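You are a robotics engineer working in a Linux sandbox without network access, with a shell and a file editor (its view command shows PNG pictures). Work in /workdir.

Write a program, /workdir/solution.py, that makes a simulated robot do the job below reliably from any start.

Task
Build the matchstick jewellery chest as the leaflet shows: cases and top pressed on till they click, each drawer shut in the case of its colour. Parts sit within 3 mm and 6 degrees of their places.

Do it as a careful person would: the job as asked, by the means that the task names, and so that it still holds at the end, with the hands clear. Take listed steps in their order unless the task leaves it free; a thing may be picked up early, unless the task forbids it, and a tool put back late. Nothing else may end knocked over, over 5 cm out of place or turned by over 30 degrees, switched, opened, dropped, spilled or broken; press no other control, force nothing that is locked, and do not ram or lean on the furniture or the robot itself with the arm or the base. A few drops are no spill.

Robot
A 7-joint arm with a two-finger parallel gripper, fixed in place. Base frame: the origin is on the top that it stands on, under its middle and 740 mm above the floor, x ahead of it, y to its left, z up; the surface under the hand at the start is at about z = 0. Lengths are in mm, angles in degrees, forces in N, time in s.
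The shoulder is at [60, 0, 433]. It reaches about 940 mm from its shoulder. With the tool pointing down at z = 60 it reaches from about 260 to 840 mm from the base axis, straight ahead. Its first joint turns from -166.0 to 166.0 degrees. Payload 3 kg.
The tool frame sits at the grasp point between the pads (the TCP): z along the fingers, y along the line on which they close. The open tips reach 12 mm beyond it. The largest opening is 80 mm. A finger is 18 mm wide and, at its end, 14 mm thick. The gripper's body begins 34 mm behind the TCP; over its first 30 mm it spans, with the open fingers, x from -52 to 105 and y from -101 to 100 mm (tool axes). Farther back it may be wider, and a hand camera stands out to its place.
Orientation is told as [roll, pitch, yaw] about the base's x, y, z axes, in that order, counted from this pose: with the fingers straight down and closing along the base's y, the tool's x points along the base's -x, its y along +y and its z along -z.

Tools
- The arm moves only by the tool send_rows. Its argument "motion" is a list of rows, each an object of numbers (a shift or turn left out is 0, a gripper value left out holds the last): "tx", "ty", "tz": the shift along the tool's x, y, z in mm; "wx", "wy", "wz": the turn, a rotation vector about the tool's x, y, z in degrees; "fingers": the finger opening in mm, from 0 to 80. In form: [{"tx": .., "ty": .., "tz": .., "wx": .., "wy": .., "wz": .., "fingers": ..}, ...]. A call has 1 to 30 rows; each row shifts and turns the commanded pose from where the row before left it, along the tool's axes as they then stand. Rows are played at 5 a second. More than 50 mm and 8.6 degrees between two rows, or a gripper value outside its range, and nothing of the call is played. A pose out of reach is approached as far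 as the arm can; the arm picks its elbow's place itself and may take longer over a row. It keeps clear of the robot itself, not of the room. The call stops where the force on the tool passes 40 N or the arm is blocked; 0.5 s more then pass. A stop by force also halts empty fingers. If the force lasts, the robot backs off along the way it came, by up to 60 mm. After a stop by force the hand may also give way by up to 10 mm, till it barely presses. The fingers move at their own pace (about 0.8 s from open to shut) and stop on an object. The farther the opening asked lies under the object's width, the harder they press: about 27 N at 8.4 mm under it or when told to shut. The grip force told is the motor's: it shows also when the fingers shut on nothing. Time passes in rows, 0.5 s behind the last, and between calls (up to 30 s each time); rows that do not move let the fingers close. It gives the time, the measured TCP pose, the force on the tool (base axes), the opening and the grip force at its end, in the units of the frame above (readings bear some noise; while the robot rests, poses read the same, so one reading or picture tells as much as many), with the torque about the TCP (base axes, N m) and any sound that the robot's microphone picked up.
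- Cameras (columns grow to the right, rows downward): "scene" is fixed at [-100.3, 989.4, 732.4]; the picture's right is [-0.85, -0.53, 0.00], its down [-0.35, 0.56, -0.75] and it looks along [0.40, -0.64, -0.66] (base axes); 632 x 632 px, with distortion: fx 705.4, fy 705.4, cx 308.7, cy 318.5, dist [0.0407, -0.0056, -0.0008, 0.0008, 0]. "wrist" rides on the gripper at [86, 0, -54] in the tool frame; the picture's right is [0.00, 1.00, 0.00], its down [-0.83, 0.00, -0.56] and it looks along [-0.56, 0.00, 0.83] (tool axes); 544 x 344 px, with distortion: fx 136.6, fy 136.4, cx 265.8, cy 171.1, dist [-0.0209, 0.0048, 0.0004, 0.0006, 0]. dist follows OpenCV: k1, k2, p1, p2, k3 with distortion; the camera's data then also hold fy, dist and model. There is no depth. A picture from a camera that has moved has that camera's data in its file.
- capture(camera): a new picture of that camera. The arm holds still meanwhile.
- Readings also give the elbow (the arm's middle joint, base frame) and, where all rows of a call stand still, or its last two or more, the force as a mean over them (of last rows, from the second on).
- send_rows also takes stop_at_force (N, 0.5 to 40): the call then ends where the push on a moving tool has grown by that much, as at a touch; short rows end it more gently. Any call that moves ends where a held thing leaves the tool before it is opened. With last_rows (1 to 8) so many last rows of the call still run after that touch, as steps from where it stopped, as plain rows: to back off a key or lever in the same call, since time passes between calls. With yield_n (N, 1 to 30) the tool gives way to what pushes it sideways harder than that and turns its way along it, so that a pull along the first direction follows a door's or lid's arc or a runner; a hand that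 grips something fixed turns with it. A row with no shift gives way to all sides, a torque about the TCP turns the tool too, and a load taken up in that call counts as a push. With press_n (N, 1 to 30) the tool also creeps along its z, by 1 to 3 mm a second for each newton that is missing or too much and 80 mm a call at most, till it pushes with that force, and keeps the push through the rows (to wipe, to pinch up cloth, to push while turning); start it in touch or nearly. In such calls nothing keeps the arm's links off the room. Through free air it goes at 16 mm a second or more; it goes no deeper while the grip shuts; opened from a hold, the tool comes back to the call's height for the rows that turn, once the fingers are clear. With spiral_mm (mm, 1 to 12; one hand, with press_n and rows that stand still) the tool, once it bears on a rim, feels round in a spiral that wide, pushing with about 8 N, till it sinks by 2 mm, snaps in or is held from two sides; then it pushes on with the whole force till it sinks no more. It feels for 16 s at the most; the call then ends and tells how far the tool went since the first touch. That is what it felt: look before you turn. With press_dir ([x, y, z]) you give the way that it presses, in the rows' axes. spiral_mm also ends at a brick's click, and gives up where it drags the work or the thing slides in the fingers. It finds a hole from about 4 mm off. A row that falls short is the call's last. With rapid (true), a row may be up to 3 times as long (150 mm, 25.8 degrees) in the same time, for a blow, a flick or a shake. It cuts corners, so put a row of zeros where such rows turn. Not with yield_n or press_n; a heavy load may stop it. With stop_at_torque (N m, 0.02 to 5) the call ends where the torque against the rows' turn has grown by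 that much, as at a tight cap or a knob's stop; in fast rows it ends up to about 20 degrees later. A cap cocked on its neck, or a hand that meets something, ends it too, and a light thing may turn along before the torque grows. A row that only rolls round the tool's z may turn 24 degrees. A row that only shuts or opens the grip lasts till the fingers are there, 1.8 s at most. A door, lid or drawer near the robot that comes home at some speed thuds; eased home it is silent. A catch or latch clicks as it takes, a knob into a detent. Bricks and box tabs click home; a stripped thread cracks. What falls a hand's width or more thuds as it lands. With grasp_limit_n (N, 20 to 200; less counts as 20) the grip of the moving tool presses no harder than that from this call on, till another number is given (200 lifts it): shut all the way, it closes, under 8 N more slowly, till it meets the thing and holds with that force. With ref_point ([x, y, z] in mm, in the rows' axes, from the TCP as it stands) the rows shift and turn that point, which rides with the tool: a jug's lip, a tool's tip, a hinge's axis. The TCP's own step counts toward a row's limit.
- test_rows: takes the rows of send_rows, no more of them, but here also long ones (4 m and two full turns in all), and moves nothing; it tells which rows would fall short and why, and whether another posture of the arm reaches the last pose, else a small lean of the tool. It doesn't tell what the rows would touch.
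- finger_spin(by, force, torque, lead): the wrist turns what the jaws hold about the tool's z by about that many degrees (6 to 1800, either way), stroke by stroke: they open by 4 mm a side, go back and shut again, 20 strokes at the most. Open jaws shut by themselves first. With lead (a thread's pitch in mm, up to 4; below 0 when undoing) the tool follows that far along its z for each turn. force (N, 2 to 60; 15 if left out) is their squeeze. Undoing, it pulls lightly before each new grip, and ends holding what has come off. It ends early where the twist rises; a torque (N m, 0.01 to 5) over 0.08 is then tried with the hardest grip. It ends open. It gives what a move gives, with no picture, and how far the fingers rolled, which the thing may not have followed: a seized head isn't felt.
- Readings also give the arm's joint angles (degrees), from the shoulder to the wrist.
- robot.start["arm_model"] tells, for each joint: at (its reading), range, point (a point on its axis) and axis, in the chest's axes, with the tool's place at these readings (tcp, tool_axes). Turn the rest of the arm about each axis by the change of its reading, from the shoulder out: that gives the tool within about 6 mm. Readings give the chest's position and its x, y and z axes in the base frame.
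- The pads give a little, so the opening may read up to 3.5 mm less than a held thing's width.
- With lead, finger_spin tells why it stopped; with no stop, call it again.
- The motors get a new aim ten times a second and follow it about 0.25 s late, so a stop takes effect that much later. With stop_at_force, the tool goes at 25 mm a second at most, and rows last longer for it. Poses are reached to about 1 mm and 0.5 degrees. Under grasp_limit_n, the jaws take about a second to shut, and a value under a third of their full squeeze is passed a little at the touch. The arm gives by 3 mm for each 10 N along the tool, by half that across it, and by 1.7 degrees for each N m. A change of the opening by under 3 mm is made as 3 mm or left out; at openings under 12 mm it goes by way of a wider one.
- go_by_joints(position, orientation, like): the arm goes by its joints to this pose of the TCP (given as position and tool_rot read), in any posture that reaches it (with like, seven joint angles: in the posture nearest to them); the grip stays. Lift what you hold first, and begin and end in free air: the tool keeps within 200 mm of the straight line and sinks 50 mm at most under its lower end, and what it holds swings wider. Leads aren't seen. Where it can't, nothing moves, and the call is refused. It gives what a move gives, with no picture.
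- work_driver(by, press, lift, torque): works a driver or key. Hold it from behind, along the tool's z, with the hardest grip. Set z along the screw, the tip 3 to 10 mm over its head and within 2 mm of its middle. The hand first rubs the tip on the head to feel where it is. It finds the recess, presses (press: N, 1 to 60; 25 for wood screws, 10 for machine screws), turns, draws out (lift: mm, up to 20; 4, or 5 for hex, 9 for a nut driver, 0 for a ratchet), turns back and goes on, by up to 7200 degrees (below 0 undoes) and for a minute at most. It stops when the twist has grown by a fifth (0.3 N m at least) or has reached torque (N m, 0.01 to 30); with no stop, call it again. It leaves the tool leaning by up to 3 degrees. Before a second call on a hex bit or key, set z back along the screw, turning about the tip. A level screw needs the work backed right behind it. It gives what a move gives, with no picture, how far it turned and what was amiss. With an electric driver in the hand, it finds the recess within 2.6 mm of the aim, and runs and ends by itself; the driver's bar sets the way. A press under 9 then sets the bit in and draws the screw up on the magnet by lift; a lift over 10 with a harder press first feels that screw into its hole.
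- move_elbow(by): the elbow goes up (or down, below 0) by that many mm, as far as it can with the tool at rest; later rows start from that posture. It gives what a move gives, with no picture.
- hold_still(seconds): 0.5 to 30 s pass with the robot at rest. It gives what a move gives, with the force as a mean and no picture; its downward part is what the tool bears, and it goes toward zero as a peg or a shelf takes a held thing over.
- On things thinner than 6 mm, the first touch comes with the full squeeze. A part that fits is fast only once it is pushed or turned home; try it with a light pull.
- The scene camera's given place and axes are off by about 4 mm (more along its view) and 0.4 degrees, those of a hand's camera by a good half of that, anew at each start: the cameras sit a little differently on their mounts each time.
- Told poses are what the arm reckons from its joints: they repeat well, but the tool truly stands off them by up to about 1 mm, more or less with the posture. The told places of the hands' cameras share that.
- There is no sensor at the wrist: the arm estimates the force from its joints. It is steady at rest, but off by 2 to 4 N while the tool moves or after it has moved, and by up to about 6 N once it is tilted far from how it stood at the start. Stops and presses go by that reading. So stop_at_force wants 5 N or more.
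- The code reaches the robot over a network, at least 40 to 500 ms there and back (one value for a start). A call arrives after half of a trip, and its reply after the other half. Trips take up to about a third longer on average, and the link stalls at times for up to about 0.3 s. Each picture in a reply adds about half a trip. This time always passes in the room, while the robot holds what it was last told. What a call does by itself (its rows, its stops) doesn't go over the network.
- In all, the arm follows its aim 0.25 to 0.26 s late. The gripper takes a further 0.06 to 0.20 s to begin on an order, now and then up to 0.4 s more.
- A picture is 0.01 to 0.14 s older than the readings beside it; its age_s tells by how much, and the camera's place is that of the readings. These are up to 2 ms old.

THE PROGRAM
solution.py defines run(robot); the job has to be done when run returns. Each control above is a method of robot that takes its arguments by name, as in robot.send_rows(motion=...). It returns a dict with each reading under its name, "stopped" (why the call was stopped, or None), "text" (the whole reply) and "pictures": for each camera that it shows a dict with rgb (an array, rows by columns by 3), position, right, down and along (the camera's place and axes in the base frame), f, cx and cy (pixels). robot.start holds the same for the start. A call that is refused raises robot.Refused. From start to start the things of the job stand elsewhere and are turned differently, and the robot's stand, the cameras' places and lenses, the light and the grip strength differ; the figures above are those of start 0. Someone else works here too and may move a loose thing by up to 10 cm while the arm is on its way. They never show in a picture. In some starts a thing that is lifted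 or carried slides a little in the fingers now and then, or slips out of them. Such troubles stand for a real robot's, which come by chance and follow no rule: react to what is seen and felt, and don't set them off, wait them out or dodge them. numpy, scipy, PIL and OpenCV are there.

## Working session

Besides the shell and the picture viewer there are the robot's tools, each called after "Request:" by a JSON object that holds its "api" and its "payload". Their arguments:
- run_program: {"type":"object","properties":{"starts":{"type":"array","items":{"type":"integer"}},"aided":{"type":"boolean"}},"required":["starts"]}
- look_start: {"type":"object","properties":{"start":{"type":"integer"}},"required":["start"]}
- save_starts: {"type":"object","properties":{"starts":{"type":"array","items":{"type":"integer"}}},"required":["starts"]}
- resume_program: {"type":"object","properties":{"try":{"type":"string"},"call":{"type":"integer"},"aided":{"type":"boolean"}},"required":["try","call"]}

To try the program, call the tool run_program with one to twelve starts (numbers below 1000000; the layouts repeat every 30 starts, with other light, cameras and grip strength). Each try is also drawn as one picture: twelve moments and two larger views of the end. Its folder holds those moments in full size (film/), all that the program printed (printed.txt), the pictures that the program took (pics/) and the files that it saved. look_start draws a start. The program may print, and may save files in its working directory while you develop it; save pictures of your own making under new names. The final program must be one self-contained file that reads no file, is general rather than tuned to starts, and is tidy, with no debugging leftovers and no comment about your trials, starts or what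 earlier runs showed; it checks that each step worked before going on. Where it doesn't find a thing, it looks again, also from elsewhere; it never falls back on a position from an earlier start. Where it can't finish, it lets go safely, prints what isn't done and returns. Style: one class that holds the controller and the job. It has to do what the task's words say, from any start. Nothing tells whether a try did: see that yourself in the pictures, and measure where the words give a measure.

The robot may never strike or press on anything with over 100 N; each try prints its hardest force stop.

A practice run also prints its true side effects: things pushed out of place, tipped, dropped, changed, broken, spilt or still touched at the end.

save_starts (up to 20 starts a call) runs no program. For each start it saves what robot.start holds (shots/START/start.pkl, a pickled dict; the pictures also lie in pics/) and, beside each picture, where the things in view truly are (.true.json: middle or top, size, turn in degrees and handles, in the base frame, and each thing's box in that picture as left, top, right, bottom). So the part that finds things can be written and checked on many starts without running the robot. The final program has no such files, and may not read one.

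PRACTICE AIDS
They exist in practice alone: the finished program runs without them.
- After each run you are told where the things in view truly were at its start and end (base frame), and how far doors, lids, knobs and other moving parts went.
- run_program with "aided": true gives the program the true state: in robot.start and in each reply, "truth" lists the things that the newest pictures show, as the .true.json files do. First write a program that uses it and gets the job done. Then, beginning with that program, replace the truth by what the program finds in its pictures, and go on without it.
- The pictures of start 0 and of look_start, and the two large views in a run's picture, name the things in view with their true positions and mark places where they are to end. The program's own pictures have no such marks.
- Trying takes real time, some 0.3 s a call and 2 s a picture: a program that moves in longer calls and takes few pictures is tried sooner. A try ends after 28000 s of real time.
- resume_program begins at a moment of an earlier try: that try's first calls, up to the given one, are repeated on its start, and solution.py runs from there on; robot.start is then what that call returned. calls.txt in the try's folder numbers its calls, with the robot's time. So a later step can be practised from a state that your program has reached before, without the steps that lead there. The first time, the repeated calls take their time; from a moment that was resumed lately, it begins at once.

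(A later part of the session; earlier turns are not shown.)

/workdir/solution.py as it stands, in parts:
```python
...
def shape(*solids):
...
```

Request:
{"api": "run_program", "payload": {"starts": [1104,1107,1108,1109,1110,1112,1113,1114,1115,1116,1118], "aided": false}}

```text
start 1104: the program ran to its end; ended at 1251 s after 597 calls; force stops 0; side effects: none; picture: runs/053_start1104/film.png
truly, at the start (base frame, mm): red little drawer middle [328.0, 180.0, 36.0], turned -90.0 degrees; green little drawer middle [228.0, 280.0, 36.0], turned -90.0 degrees; blue little drawer middle [228.0, 180.0, 36.0], turned -90.0 degrees; yellow little drawer middle [328.0, 280.0, 36.0], turned -90.0 degrees; little mirror middle [429.0, 425.0, 60.0], turned -90.0 degrees; ring cone middle [425.0, 175.0, 45.0], turned -90.0 degrees; ring cone middle [425.0, 120.0, 45.0], turned -90.0 degrees; red drawer case middle [237.0, 705.0, 44.0], turned -90.0 degrees; green drawer case middle [367.0, 585.0, 44.0], turned -90.0 degrees; blue drawer case middle [237.0, 585.0, 44.0], turned -90.0 degrees; yellow drawer case middle [367.0, 705.0, 44.0], turned -90.0 degrees; chest top middle [425.0, 265.0, 40.0], turned -90.0 degrees; chest foot middle [287.0, 425.0, 36.0], turned -90.0 degrees; drawer work board middle [317.0, 425.0, 19.0], turned -90.0 degrees
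truly, at the end (base frame, mm): red little drawer middle [279.0, 425.0, 58.0], turned -90.0 degrees; green little drawer middle [279.0, 425.0, 88.0], turned -90.0 degrees; blue little drawer middle [279.0, 425.0, 118.0], turned -90.0 degrees; yellow little drawer middle [279.0, 425.0, 148.0], turned -90.0 degrees; little mirror middle [306.0, 425.0, 202.0], turned -90.0 degrees; ring cone middle [275.0, 452.0, 194.0], turned -70.0 degrees; ring cone middle [276.0, 398.0, 194.0], turned 91.0 degrees; red drawer case middle [287.0, 425.0, 58.0], turned -90.0 degrees; green drawer case middle [287.0, 425.0, 88.0], turned -90.0 degrees; blue drawer case middle [287.0, 425.0, 118.0], turned -90.0 degrees; yellow drawer case middle [287.0, 425.0, 148.0], turned -90.0 degrees; chest top middle [287.0, 425.0, 174.0], turned -90.0 degrees; chest foot middle [287.0, 425.0, 36.0], turned -90.0 degrees; drawer work board middle [317.0, 425.0, 19.0], turned -90.0 degrees; jewellery chest leaflet middle [591.0, 437.0, 133.0], turned -91.0 degrees
Trouble: the left cone slipped out of the fingers.
The chest is built.

start 1107: the program ran to its end; ended at 986 s after 549 calls; force stops 0; side effects: none; picture: runs/053_start1107/film.png
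truly, at the start (base frame, mm): red little drawer middle [278.0, 180.0, 36.0], turned -90.0 degrees; green little drawer middle [178.0, 280.0, 36.0], turned -90.0 degrees; blue little drawer middle [178.0, 180.0, 36.0], turned -90.0 degrees; yellow little drawer middle [278.0, 280.0, 36.0], turned -90.0 degrees; little mirror middle [379.0, 425.0, 60.0], turned -90.0 degrees; ring cone middle [375.0, 175.0, 45.0], turned -90.0 degrees; ring cone middle [375.0, 120.0, 45.0], turned -90.0 degrees; red drawer case middle [187.0, 705.0, 44.0], turned -90.0 degrees; green drawer case middle [317.0, 585.0, 44.0], turned -90.0 degrees; blue drawer case middle [187.0, 585.0, 44.0], turned -90.0 degrees; yellow drawer case middle [317.0, 705.0, 44.0], turned -90.0 degrees; chest top middle [375.0, 265.0, 40.0], turned -90.0 degrees; chest foot middle [237.0, 425.0, 36.0], turned -90.0 degrees
truly, at the end (base frame, mm): red little drawer middle [229.0, 426.0, 58.0], turned -90.0 degrees; green little drawer middle [229.0, 425.0, 88.0], turned -90.0 degrees; blue little drawer middle [228.0, 425.0, 118.0], turned -90.0 degrees; yellow little drawer middle [229.0, 425.0, 148.0], turned -89.0 degrees; little mirror middle [256.0, 425.0, 202.0], turned -90.0 degrees; ring cone middle [225.0, 452.0, 194.0], turned -29.0 degrees; ring cone middle [226.0, 399.0, 194.0], turned -15.0 degrees; red drawer case middle [237.0, 425.0, 58.0], turned -90.0 degrees; green drawer case middle [237.0, 425.0, 88.0], turned -90.0 degrees; blue drawer case middle [237.0, 425.0, 118.0], turned -90.0 degrees; yellow drawer case middle [237.0, 425.0, 148.0], turned -90.0 degrees; chest top middle [237.0, 425.0, 174.0], turned -90.0 degrees; chest foot middle [237.0, 425.0, 36.0], turned -90.0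 degrees; drawer work board middle [267.0, 425.0, 19.0], turned -90.0 degrees; jewellery chest leaflet middle [545.0, 409.0, 133.0], turned -91.0 degrees
The chest is built.

start 1108: the program ran to its end; ended at 1140 s after 606 calls; force stops 0; side effects: none; picture: runs/053_start1108/film.png
truly, at the start (base frame, mm): red little drawer middle [328.0, 230.0, 36.0], turned -90.0 degrees; green little drawer middle [228.0, 330.0, 36.0], turned -90.0 degrees; blue little drawer middle [228.0, 230.0, 36.0], turned -90.0 degrees; yellow little drawer middle [328.0, 330.0, 36.0], turned -90.0 degrees; little mirror middle [429.0, 475.0, 60.0], turned -90.0 degrees; ring cone middle [425.0, 225.0, 45.0], turned -90.0 degrees; ring cone middle [425.0, 170.0, 45.0], turned -90.0 degrees; red drawer case middle [237.0, 755.0, 44.0], turned -90.0 degrees; green drawer case middle [367.0, 635.0, 44.0], turned -90.0 degrees; blue drawer case middle [237.0, 635.0, 44.0], turned -90.0 degrees; yellow drawer case middle [367.0, 755.0, 44.0], turned -90.0 degrees; chest top middle [425.0, 315.0, 40.0], turned -90.0 degrees; jewellery chest leaflet middle [595.0, 426.0, 133.0], turned -89.0 degrees; chest foot middle [287.0, 475.0, 36.0], turned -90.0 degrees; drawer work board middle [317.0, 475.0, 19.0], turned -90.0 degrees
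truly, at the end (base frame, mm): red little drawer middle [279.0, 475.0, 58.0], turned -90.0 degrees; green little drawer middle [279.0, 475.0, 88.0], turned -90.0 degrees; blue little drawer middle [279.0, 476.0, 118.0], turned -90.0 degrees; yellow little drawer middle [279.0, 475.0, 148.0], turned -89.0 degrees; little mirror middle [306.0, 475.0, 202.0], turned -89.0 degrees; ring cone middle [276.0, 448.0, 194.0], turned -28.0 degrees; ring cone middle [276.0, 502.0, 194.0], turned 126.0 degrees; red drawer case middle [287.0, 475.0, 58.0], turned -90.0 degrees; green drawer case middle [287.0, 475.0, 88.0], turned -90.0 degrees; blue drawer case middle [287.0, 475.0, 118.0], turned -90.0 degrees; yellow drawer case middle [287.0, 475.0, 148.0], turned -89.0 degrees; chest top middle [287.0, 475.0, 174.0], turned -89.0 degrees; chest foot middle [287.0, 475.0, 36.0], turned -90.0 degrees; drawer work board middle [317.0, 475.0, 19.0], turned -90.0 degrees; jewellery chest leaflet middle [595.0, 426.0, 133.0], turned -89.0 degrees
Trouble: the red drawer slipped out of the fingers.
The chest is built.

start 1109: the program ran to its end; ended at 1032 s after 548 calls; force stops 0; side effects: none; picture: runs/053_start1109/film.png
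truly, at the start (base frame, mm): red little drawer middle [278.0, 180.0, 36.0], turned -90.0 degrees; green little drawer middle [178.0, 280.0, 36.0], turned -90.0 degrees; blue little drawer middle [178.0, 180.0, 36.0], turned -90.0 degrees; yellow little drawer middle [278.0, 280.0, 36.0], turned -90.0 degrees; little mirror middle [379.0, 425.0, 60.0], turned -90.0 degrees; ring cone middle [375.0, 175.0, 45.0], turned -90.0 degrees; ring cone middle [375.0, 120.0, 45.0], turned -90.0 degrees; red drawer case middle [187.0, 705.0, 44.0], turned -90.0 degrees; green drawer case middle [317.0, 585.0, 44.0], turned -90.0 degrees; blue drawer case middle [187.0, 585.0, 44.0], turned -90.0 degrees; yellow drawer case middle [317.0, 705.0, 44.0], turned -90.0 degrees; chest top middle [375.0, 265.0, 40.0], turned -90.0 degrees
truly, at the end (base frame, mm): red little drawer middle [229.0, 425.0, 58.0], turned -90.0 degrees; green little drawer middle [229.0, 424.0, 88.0], turned -90.0 degrees; blue little drawer middle [228.0, 425.0, 118.0], turned -91.0 degrees; yellow little drawer middle [229.0, 425.0, 148.0], turned -90.0 degrees; little mirror middle [256.0, 425.0, 202.0], turned -90.0 degrees; ring cone middle [226.0, 398.0, 194.0], turned -30.0 degrees; ring cone middle [226.0, 452.0, 194.0], turned 126.0 degrees; red drawer case middle [237.0, 425.0, 58.0], turned -90.0 degrees; green drawer case middle [237.0, 425.0, 88.0], turned -90.0 degrees; blue drawer case middle [237.0, 425.0, 118.0], turned -90.0 degrees; yellow drawer case middle [237.0, 425.0, 148.0], turned -90.0 degrees; chest top middle [237.0, 425.0, 174.0], turned -90.0 degrees; chest foot middle [237.0, 425.0, 36.0], turned -90.0 degrees; drawer work board middle [267.0, 425.0, 19.0], turned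 -90.0 degrees; jewellery chest leaflet middle [530.0, 429.0, 133.0], turned -90.0 degrees
The chest is built.

start 1110: the program ran to its end; ended at 912 s after 565 calls; force stops 0; side effects: none; picture: runs/053_start1110/film.png
truly, at the start (base frame, mm): red little drawer middle [328.0, 180.0, 36.0], turned -90.0 degrees; green little drawer middle [228.0, 280.0, 36.0], turned -90.0 degrees; blue little drawer middle [228.0, 180.0, 36.0], turned -90.0 degrees; yellow little drawer middle [328.0, 280.0, 36.0], turned -90.0 degrees; little mirror middle [429.0, 425.0, 60.0], turned -90.0 degrees; ring cone middle [425.0, 175.0, 45.0], turned -90.0 degrees; ring cone middle [425.0, 120.0, 45.0], turned -90.0 degrees; red drawer case middle [237.0, 705.0, 44.0], turned -90.0 degrees; green drawer case middle [367.0, 585.0, 44.0], turned -90.0 degrees; blue drawer case middle [237.0, 585.0, 44.0], turned -90.0 degrees; yellow drawer case middle [367.0, 705.0, 44.0], turned -90.0 degrees; chest top middle [425.0, 265.0, 40.0], turned -90.0 degrees; chest foot middle [287.0, 425.0, 36.0], turned -90.0 degrees; drawer work board middle [317.0, 425.0, 19.0], turned -90.0 degrees; jewellery chest leaflet middle [589.0, 406.0, 133.0], turned -88.0 degrees
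truly, at the end (base frame, mm): red little drawer middle [279.0, 425.0, 58.0], turned -90.0 degrees; green little drawer middle [279.0, 425.0, 88.0], turned -90.0 degrees; blue little drawer middle [279.0, 425.0, 118.0], turned -90.0 degrees; yellow little drawer middle [279.0, 425.0, 148.0], turned -90.0 degrees; little mirror middle [307.0, 425.0, 202.0], turned -90.0 degrees; ring cone middle [276.0, 452.0, 194.0], turned -18.0 degrees; ring cone middle [276.0, 398.0, 194.0], turned 89.0 degrees; red drawer case middle [287.0, 425.0, 58.0], turned -90.0 degrees; green drawer case middle [287.0, 425.0, 88.0], turned -90.0 degrees; blue drawer case middle [287.0, 425.0, 118.0], turned -90.0 degrees; yellow drawer case middle [287.0, 425.0, 148.0], turned -90.0 degrees; chest top middle [287.0, 425.0, 174.0], turned -90.0 degrees; chest foot middle [287.0, 425.0, 36.0], turned -90.0 degrees; drawer work board middle [317.0, 425.0, 19.0], turned -90.0 degrees; jewellery chest leaflet middle [589.0, 406.0, 133.0], turned -88.0 degrees
The chest is built.

start 1112: the program ran to its end; ended at 1056 s after 616 calls; force stops 0; side effects: none; picture: runs/053_start1112/film.png
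truly, at the start (base frame, mm): red little drawer middle [328.0, 230.0, 36.0], turned -90.0 degrees; green little drawer middle [228.0, 330.0, 36.0], turned -90.0 degrees; blue little drawer middle [228.0, 230.0, 36.0], turned -90.0 degrees; yellow little drawer middle [328.0, 330.0, 36.0], turned -90.0 degrees; little mirror middle [429.0, 475.0, 60.0], turned -90.0 degrees; ring cone middle [425.0, 225.0, 45.0], turned -90.0 degrees; ring cone middle [425.0, 170.0, 45.0], turned -90.0 degrees; red drawer case middle [237.0, 755.0, 44.0], turned -90.0 degrees; green drawer case middle [367.0, 635.0, 44.0], turned -90.0 degrees; blue drawer case middle [237.0, 635.0, 44.0], turned -90.0 degrees; yellow drawer case middle [367.0, 755.0, 44.0], turned -90.0 degrees; chest top middle [425.0, 315.0, 40.0], turned -90.0 degrees; chest foot middle [287.0, 475.0, 36.0], turned -90.0 degrees; drawer work board middle [317.0, 475.0, 19.0], turned -90.0 degrees; jewellery chest leaflet middle [587.0, 475.0, 133.0], turned -90.0 degrees
truly, at the end (base frame, mm): red little drawer middle [279.0, 475.0, 58.0], turned -90.0 degrees; green little drawer middle [279.0, 476.0, 88.0], turned -90.0 degrees; blue little drawer middle [279.0, 476.0, 118.0], turned -90.0 degrees; yellow little drawer middle [279.0, 475.0, 148.0], turned -89.0 degrees; little mirror middle [306.0, 475.0, 202.0], turned -89.0 degrees; ring cone middle [275.0, 502.0, 194.0], turned -28.0 degrees; ring cone middle [276.0, 449.0, 194.0], turned -10.0 degrees; red drawer case middle [287.0, 475.0, 58.0], turned -90.0 degrees; green drawer case middle [287.0, 475.0, 88.0], turned -90.0 degrees; blue drawer case middle [287.0, 475.0, 118.0], turned -90.0 degrees; yellow drawer case middle [287.0, 475.0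, 148.0], turned -89.0 degrees; chest top middle [287.0, 475.0, 174.0], turned -89.0 degrees; chest foot middle [287.0, 475.0, 36.0], turned -90.0 degrees; drawer work board middle [317.0, 475.0, 19.0], turned -90.0 degrees; jewellery chest leaflet middle [587.0, 475.0, 133.0], turned -90.0 degrees
Trouble: the red case slipped out of the fingers.
The chest is built.

start 1113: the program ran to its end; ended at 1094 s after 599 calls; force stops 0; side effects: none; picture: runs/053_start1113/film.png
truly, at the start (base frame, mm): red little drawer middle [328.0, 180.0, 36.0], turned -90.0 degrees; green little drawer middle [228.0, 280.0, 36.0], turned -90.0 degrees; blue little drawer middle [228.0, 180.0, 36.0], turned -90.0 degrees; yellow little drawer middle [328.0, 280.0, 36.0], turned -90.0 degrees; little mirror middle [429.0, 425.0, 60.0], turned -90.0 degrees; ring cone middle [425.0, 175.0, 45.0], turned -90.0 degrees; ring cone middle [425.0, 120.0, 45.0], turned -90.0 degrees; red drawer case middle [237.0, 705.0, 44.0], turned -90.0 degrees; green drawer case middle [367.0, 585.0, 44.0], turned -90.0 degrees; blue drawer case middle [237.0, 585.0, 44.0], turned -90.0 degrees; yellow drawer case middle [367.0, 705.0, 44.0], turned -90.0 degrees; chest top middle [425.0, 265.0, 40.0], turned -90.0 degrees; chest foot middle [287.0, 425.0, 36.0], turned -90.0 degrees; drawer work board middle [317.0, 425.0, 19.0], turned -90.0 degrees
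truly, at the end (base frame, mm): red little drawer middle [278.0, 426.0, 58.0], turned -91.0 degrees; green little drawer middle [278.0, 425.0, 88.0], turned -91.0 degrees; blue little drawer middle [278.0, 425.0, 118.0], turned -90.0 degrees; yellow little drawer middle [278.0, 425.0, 148.0], turned -90.0 degrees; little mirror middle [305.0, 425.0, 202.0], turned -90.0 degrees; ring cone middle [276.0, 452.0, 194.0], turned -8.0 degrees; ring cone middle [275.0, 399.0, 194.0], turned -22.0 degrees; red drawer case middle [287.0, 425.0, 58.0], turned -91.0 degrees; green drawer case middle [287.0, 425.0, 88.0], turned -91.0 degrees; blue drawer case middle [287.0, 425.0, 118.0], turned -90.0 degrees; yellow drawer case middle [287.0, 425.0, 148.0], turned -90.0 degrees; chest top middle [287.0, 425.0, 174.0], turned -90.0 degrees; chest foot middle [287.0, 425.0, 36.0], turned -90.0 degrees; drawer work board middle [317.0, 425.0, 19.0], turned -90.0 degrees; jewellery chest leaflet middle [591.0, 348.0, 133.0], turned -90.0 degrees
Trouble: the green case slipped out of the fingers.
The chest is built.

start 1114: the program ran to its end; ended at 946 s after 559 calls; force stops 0; side effects: none; picture: runs/053_start1114/film.png
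truly, at the start (base frame, mm): red little drawer middle [328.0, 180.0, 36.0], turned -90.0 degrees; green little drawer middle [228.0, 280.0, 36.0], turned -90.0 degrees; blue little drawer middle [228.0, 180.0, 36.0], turned -90.0 degrees; yellow little drawer middle [328.0, 280.0, 36.0], turned -90.0 degrees; little mirror middle [429.0, 425.0, 60.0], turned -90.0 degrees; ring cone middle [425.0, 175.0, 45.0], turned -90.0 degrees; ring cone middle [425.0, 120.0, 45.0], turned -90.0 degrees; red drawer case middle [237.0, 705.0, 44.0], turned -90.0 degrees; green drawer case middle [367.0, 585.0, 44.0], turned -90.0 degrees; blue drawer case middle [237.0, 585.0, 44.0], turned -90.0 degrees; yellow drawer case middle [367.0, 705.0, 44.0], turned -90.0 degrees; chest top middle [425.0, 265.0, 40.0], turned -90.0 degrees; chest foot middle [287.0, 425.0, 36.0], turned -90.0 degrees; drawer work board middle [317.0, 425.0, 19.0], turned -90.0 degrees; jewellery chest leaflet middle [589.0, 428.0, 133.0], turned -89.0 degrees
truly, at the end (base frame, mm): red little drawer middle [279.0, 426.0, 58.0], turned -90.0 degrees; green little drawer middle [279.0, 425.0, 88.0], turned -90.0 degrees; blue little drawer middle [279.0, 426.0, 118.0], turned -90.0 degrees; yellow little drawer middle [279.0, 426.0, 148.0], turned -90.0 degrees; little mirror middle [306.0, 425.0, 202.0], turned -90.0 degrees; ring cone middle [276.0, 398.0, 194.0], turned -29.0 degrees; ring cone middle [276.0, 453.0, 194.0], turned 53.0 degrees; red drawer case middle [287.0, 425.0, 58.0], turned -90.0 degrees; green drawer case middle [287.0, 425.0, 88.0], turned -90.0 degrees; blue drawer case middle [287.0, 425.0, 118.0], turned -90.0 degrees; yellow drawer case middle [287.0, 425.0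, 148.0], turned -90.0 degrees; chest top middle [287.0, 425.0, 174.0], turned -90.0 degrees; chest foot middle [287.0, 425.0, 36.0], turned -90.0 degrees; drawer work board middle [317.0, 425.0, 19.0], turned -90.0 degrees; jewellery chest leaflet middle [589.0, 428.0, 133.0], turned -89.0 degrees
The chest is built.

start 1115: the program ran to its end; ended at 890 s after 569 calls; force stops 0; side effects: none; picture: runs/053_start1115/film.png
truly, at the start (base frame, mm): red little drawer middle [328.0, 180.0, 36.0], turned -90.0 degrees; green little drawer middle [228.0, 280.0, 36.0], turned -90.0 degrees; blue little drawer middle [228.0, 180.0, 36.0], turned -90.0 degrees; yellow little drawer middle [328.0, 280.0, 36.0], turned -90.0 degrees; little mirror middle [429.0, 425.0, 60.0], turned -90.0 degrees; ring cone middle [425.0, 175.0, 45.0], turned -90.0 degrees; ring cone middle [425.0, 120.0, 45.0], turned -90.0 degrees; red drawer case middle [237.0, 705.0, 44.0], turned -90.0 degrees; green drawer case middle [367.0, 585.0, 44.0], turned -90.0 degrees; blue drawer case middle [237.0, 585.0, 44.0], turned -90.0 degrees; yellow drawer case middle [367.0, 705.0, 44.0], turned -90.0 degrees; chest top middle [425.0, 265.0, 40.0], turned -90.0 degrees; jewellery chest leaflet middle [592.0, 414.0, 133.0], turned -88.0 degrees
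truly, at the end (base frame, mm): red little drawer middle [279.0, 425.0, 58.0], turned -90.0 degrees; green little drawer middle [279.0, 425.0, 88.0], turned -90.0 degrees; blue little drawer middle [279.0, 425.0, 118.0], turned -90.0 degrees; yellow little drawer middle [279.0, 425.0, 148.0], turned -90.0 degrees; little mirror middle [306.0, 425.0, 202.0], turned -90.0 degrees; ring cone middle [276.0, 398.0, 194.0], turned -6.0 degrees; ring cone middle [277.0, 452.0, 194.0], turned 126.0 degrees; red drawer case middle [287.0, 425.0, 58.0], turned -90.0 degrees; green drawer case middle [287.0, 425.0, 88.0], turned -90.0 degrees; blue drawer case middle [287.0, 425.0, 118.0], turned -90.0 degrees; yellow drawer case middle [287.0, 425.0, 148.0], turned -90.0 degrees; chest top middle [287.0, 425.0, 174.0], turned -90.0 degrees; chest foot middle [287.0, 425.0, 36.0], turned -90.0 degrees; drawer work board middle [317.0, 425.0, 19.0], turned -90.0 degrees; jewellery chest leaflet middle [592.0, 414.0, 133.0], turned -88.0 degrees
The chest is built.

start 1116: the program ran to its end; ended at 1132 s after 667 calls; force stops 0; side effects: none; picture: runs/053_start1116/film.png
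truly, at the start (base frame, mm): red little drawer middle [328.0, 180.0, 36.0], turned -90.0 degrees; green little drawer middle [228.0, 280.0, 36.0], turned -90.0 degrees; blue little drawer middle [228.0, 180.0, 36.0], turned -90.0 degrees; yellow little drawer middle [328.0, 280.0, 36.0], turned -90.0 degrees; little mirror middle [429.0, 425.0, 60.0], turned -90.0 degrees; ring cone middle [425.0, 175.0, 45.0], turned -90.0 degrees; ring cone middle [425.0, 120.0, 45.0], turned -90.0 degrees; red drawer case middle [237.0, 705.0, 44.0], turned -90.0 degrees; green drawer case middle [367.0, 585.0, 44.0], turned -90.0 degrees; blue drawer case middle [237.0, 585.0, 44.0], turned -90.0 degrees; yellow drawer case middle [367.0, 705.0, 44.0], turned -90.0 degrees; chest top middle [425.0, 265.0, 40.0], turned -90.0 degrees; jewellery chest leaflet middle [594.0, 424.0, 133.0], turned -90.0 degrees; chest foot middle [287.0, 425.0, 36.0], turned -90.0 degrees; drawer work board middle [317.0, 425.0, 19.0], turned -90.0 degrees
truly, at the end (base frame, mm): red little drawer middle [279.0, 425.0, 58.0], turned -90.0 degrees; green little drawer middle [278.0, 425.0, 88.0], turned -90.0 degrees; blue little drawer middle [279.0, 425.0, 118.0], turned -90.0 degrees; yellow little drawer middle [278.0, 425.0, 148.0], turned -90.0 degrees; little mirror middle [306.0, 425.0, 202.0], turned -90.0 degrees; ring cone middle [276.0, 452.0, 194.0], turned -30.0 degrees; ring cone middle [276.0, 398.0, 194.0], turned 123.0 degrees; red drawer case middle [287.0, 425.0, 58.0], turned -90.0 degrees; green drawer case middle [287.0, 425.0, 88.0], turned -90.0 degrees; blue drawer case middle [287.0, 425.0, 118.0], turned -90.0 degrees; yellow drawer case middle [287.0, 425.0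, 148.0], turned -90.0 degrees; chest top middle [287.0, 425.0, 174.0], turned -90.0 degrees; chest foot middle [287.0, 425.0, 36.0], turned -90.0 degrees; drawer work board middle [317.0, 425.0, 19.0], turned -90.0 degrees; jewellery chest leaflet middle [594.0, 424.0, 133.0], turned -90.0 degrees
Trouble: the blue drawer slipped out of the fingers.
The chest is built.

start 1118: the program ran to its end; ended at 1088 s after 597 calls; force stops 0; side effects: none; picture: runs/053_start1118/film.png
truly, at the start (base frame, mm): red little drawer middle [328.0, 180.0, 36.0], turned -90.0 degrees; green little drawer middle [228.0, 280.0, 36.0], turned -90.0 degrees; blue little drawer middle [228.0, 180.0, 36.0], turned -90.0 degrees; yellow little drawer middle [328.0, 280.0, 36.0], turned -90.0 degrees; little mirror middle [429.0, 425.0, 60.0], turned -90.0 degrees; ring cone middle [425.0, 175.0, 45.0], turned -90.0 degrees; ring cone middle [425.0, 120.0, 45.0], turned -90.0 degrees; red drawer case middle [237.0, 705.0, 44.0], turned -90.0 degrees; green drawer case middle [367.0, 585.0, 44.0], turned -90.0 degrees; blue drawer case middle [237.0, 585.0, 44.0], turned -90.0 degrees; yellow drawer case middle [367.0, 705.0, 44.0], turned -90.0 degrees; chest top middle [425.0, 265.0, 40.0], turned -90.0 degrees
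truly, at the end (base frame, mm): red little drawer middle [278.0, 426.0, 58.0], turned -90.0 degrees; green little drawer middle [279.0, 425.0, 88.0], turned -90.0 degrees; blue little drawer middle [279.0, 425.0, 118.0], turned -91.0 degrees; yellow little drawer middle [279.0, 426.0, 148.0], turned -90.0 degrees; little mirror middle [306.0, 425.0, 202.0], turned -90.0 degrees; ring cone middle [276.0, 452.0, 194.0], turned -33.0 degrees; ring cone middle [275.0, 398.0, 194.0], turned 88.0 degrees; red drawer case middle [287.0, 425.0, 58.0], turned -90.0 degrees; green drawer case middle [287.0, 425.0, 88.0], turned -90.0 degrees; blue drawer case middle [287.0, 425.0, 118.0], turned -91.0 degrees; yellow drawer case middle [287.0, 425.0, 148.0], turned -90.0 degrees; chest top middle [287.0, 425.0, 174.0], turned -90.0 degrees; chest foot middle [287.0, 425.0, 36.0], turned -90.0 degrees; drawer work board middle [317.0, 425.0, 19.0], turned -90.0 degrees; jewellery chest leaflet middle [589.0, 432.0, 133.0], turned -90.0 degrees
The chest is built.
```

```bash
cd /workdir; for d in runs/053_*; do cmp -s solution.py $d/solution.py && echo -n "same "; done; echo; grep -cE "open\(|truth|pickle" solution.py; python - <<'E'
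import cv2,numpy as np,glob
ims=[]
for d in sorted(glob.glob('/workdir/runs/053_*')):
    im=cv2.imread(sorted(glob.glob(d+'/film/11_*'))[0]); h,w=im.shape[:2]
    im=cv2.resize(im[h//8:7*h//8,w//8:7*w//8],(340,340),interpolation=cv2.INTER_AREA); cv2.putText(im,d[-4:],(4,16),0,.6,(0,0,255),2); ims.append(im)
ims.append(ims[0]*0)
cv2.imwrite('/workdir/tmp/end.png',np.vstack([np.hstack(ims[i:i+4]) for i in range(0,12,4)]))
E
```

```text
same same same same same same same same same same same 
0
```

View /workdir/tmp/end.png

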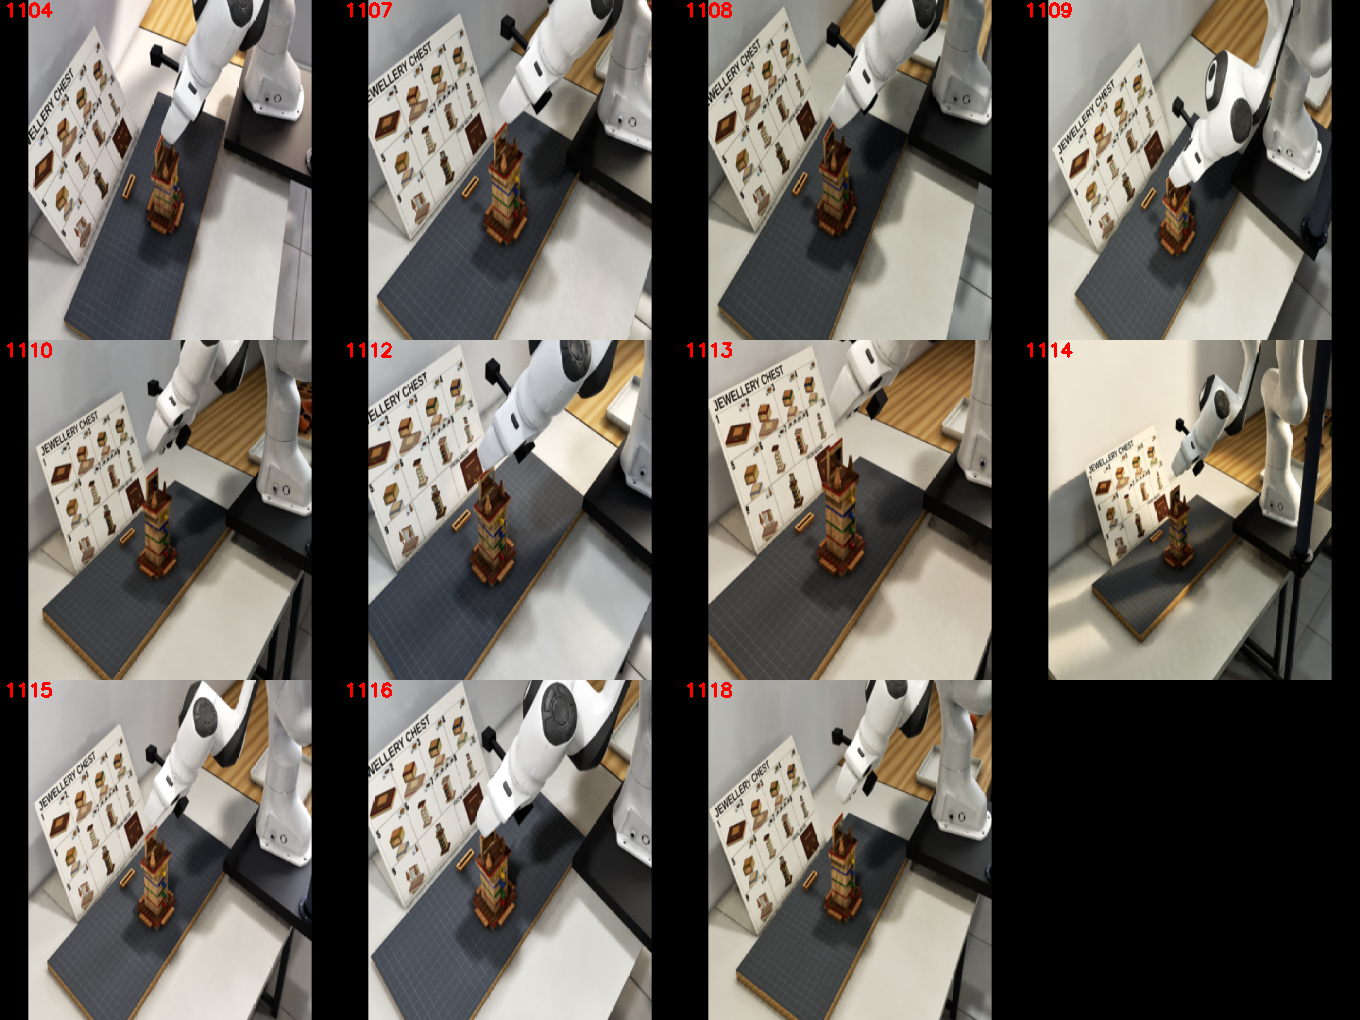

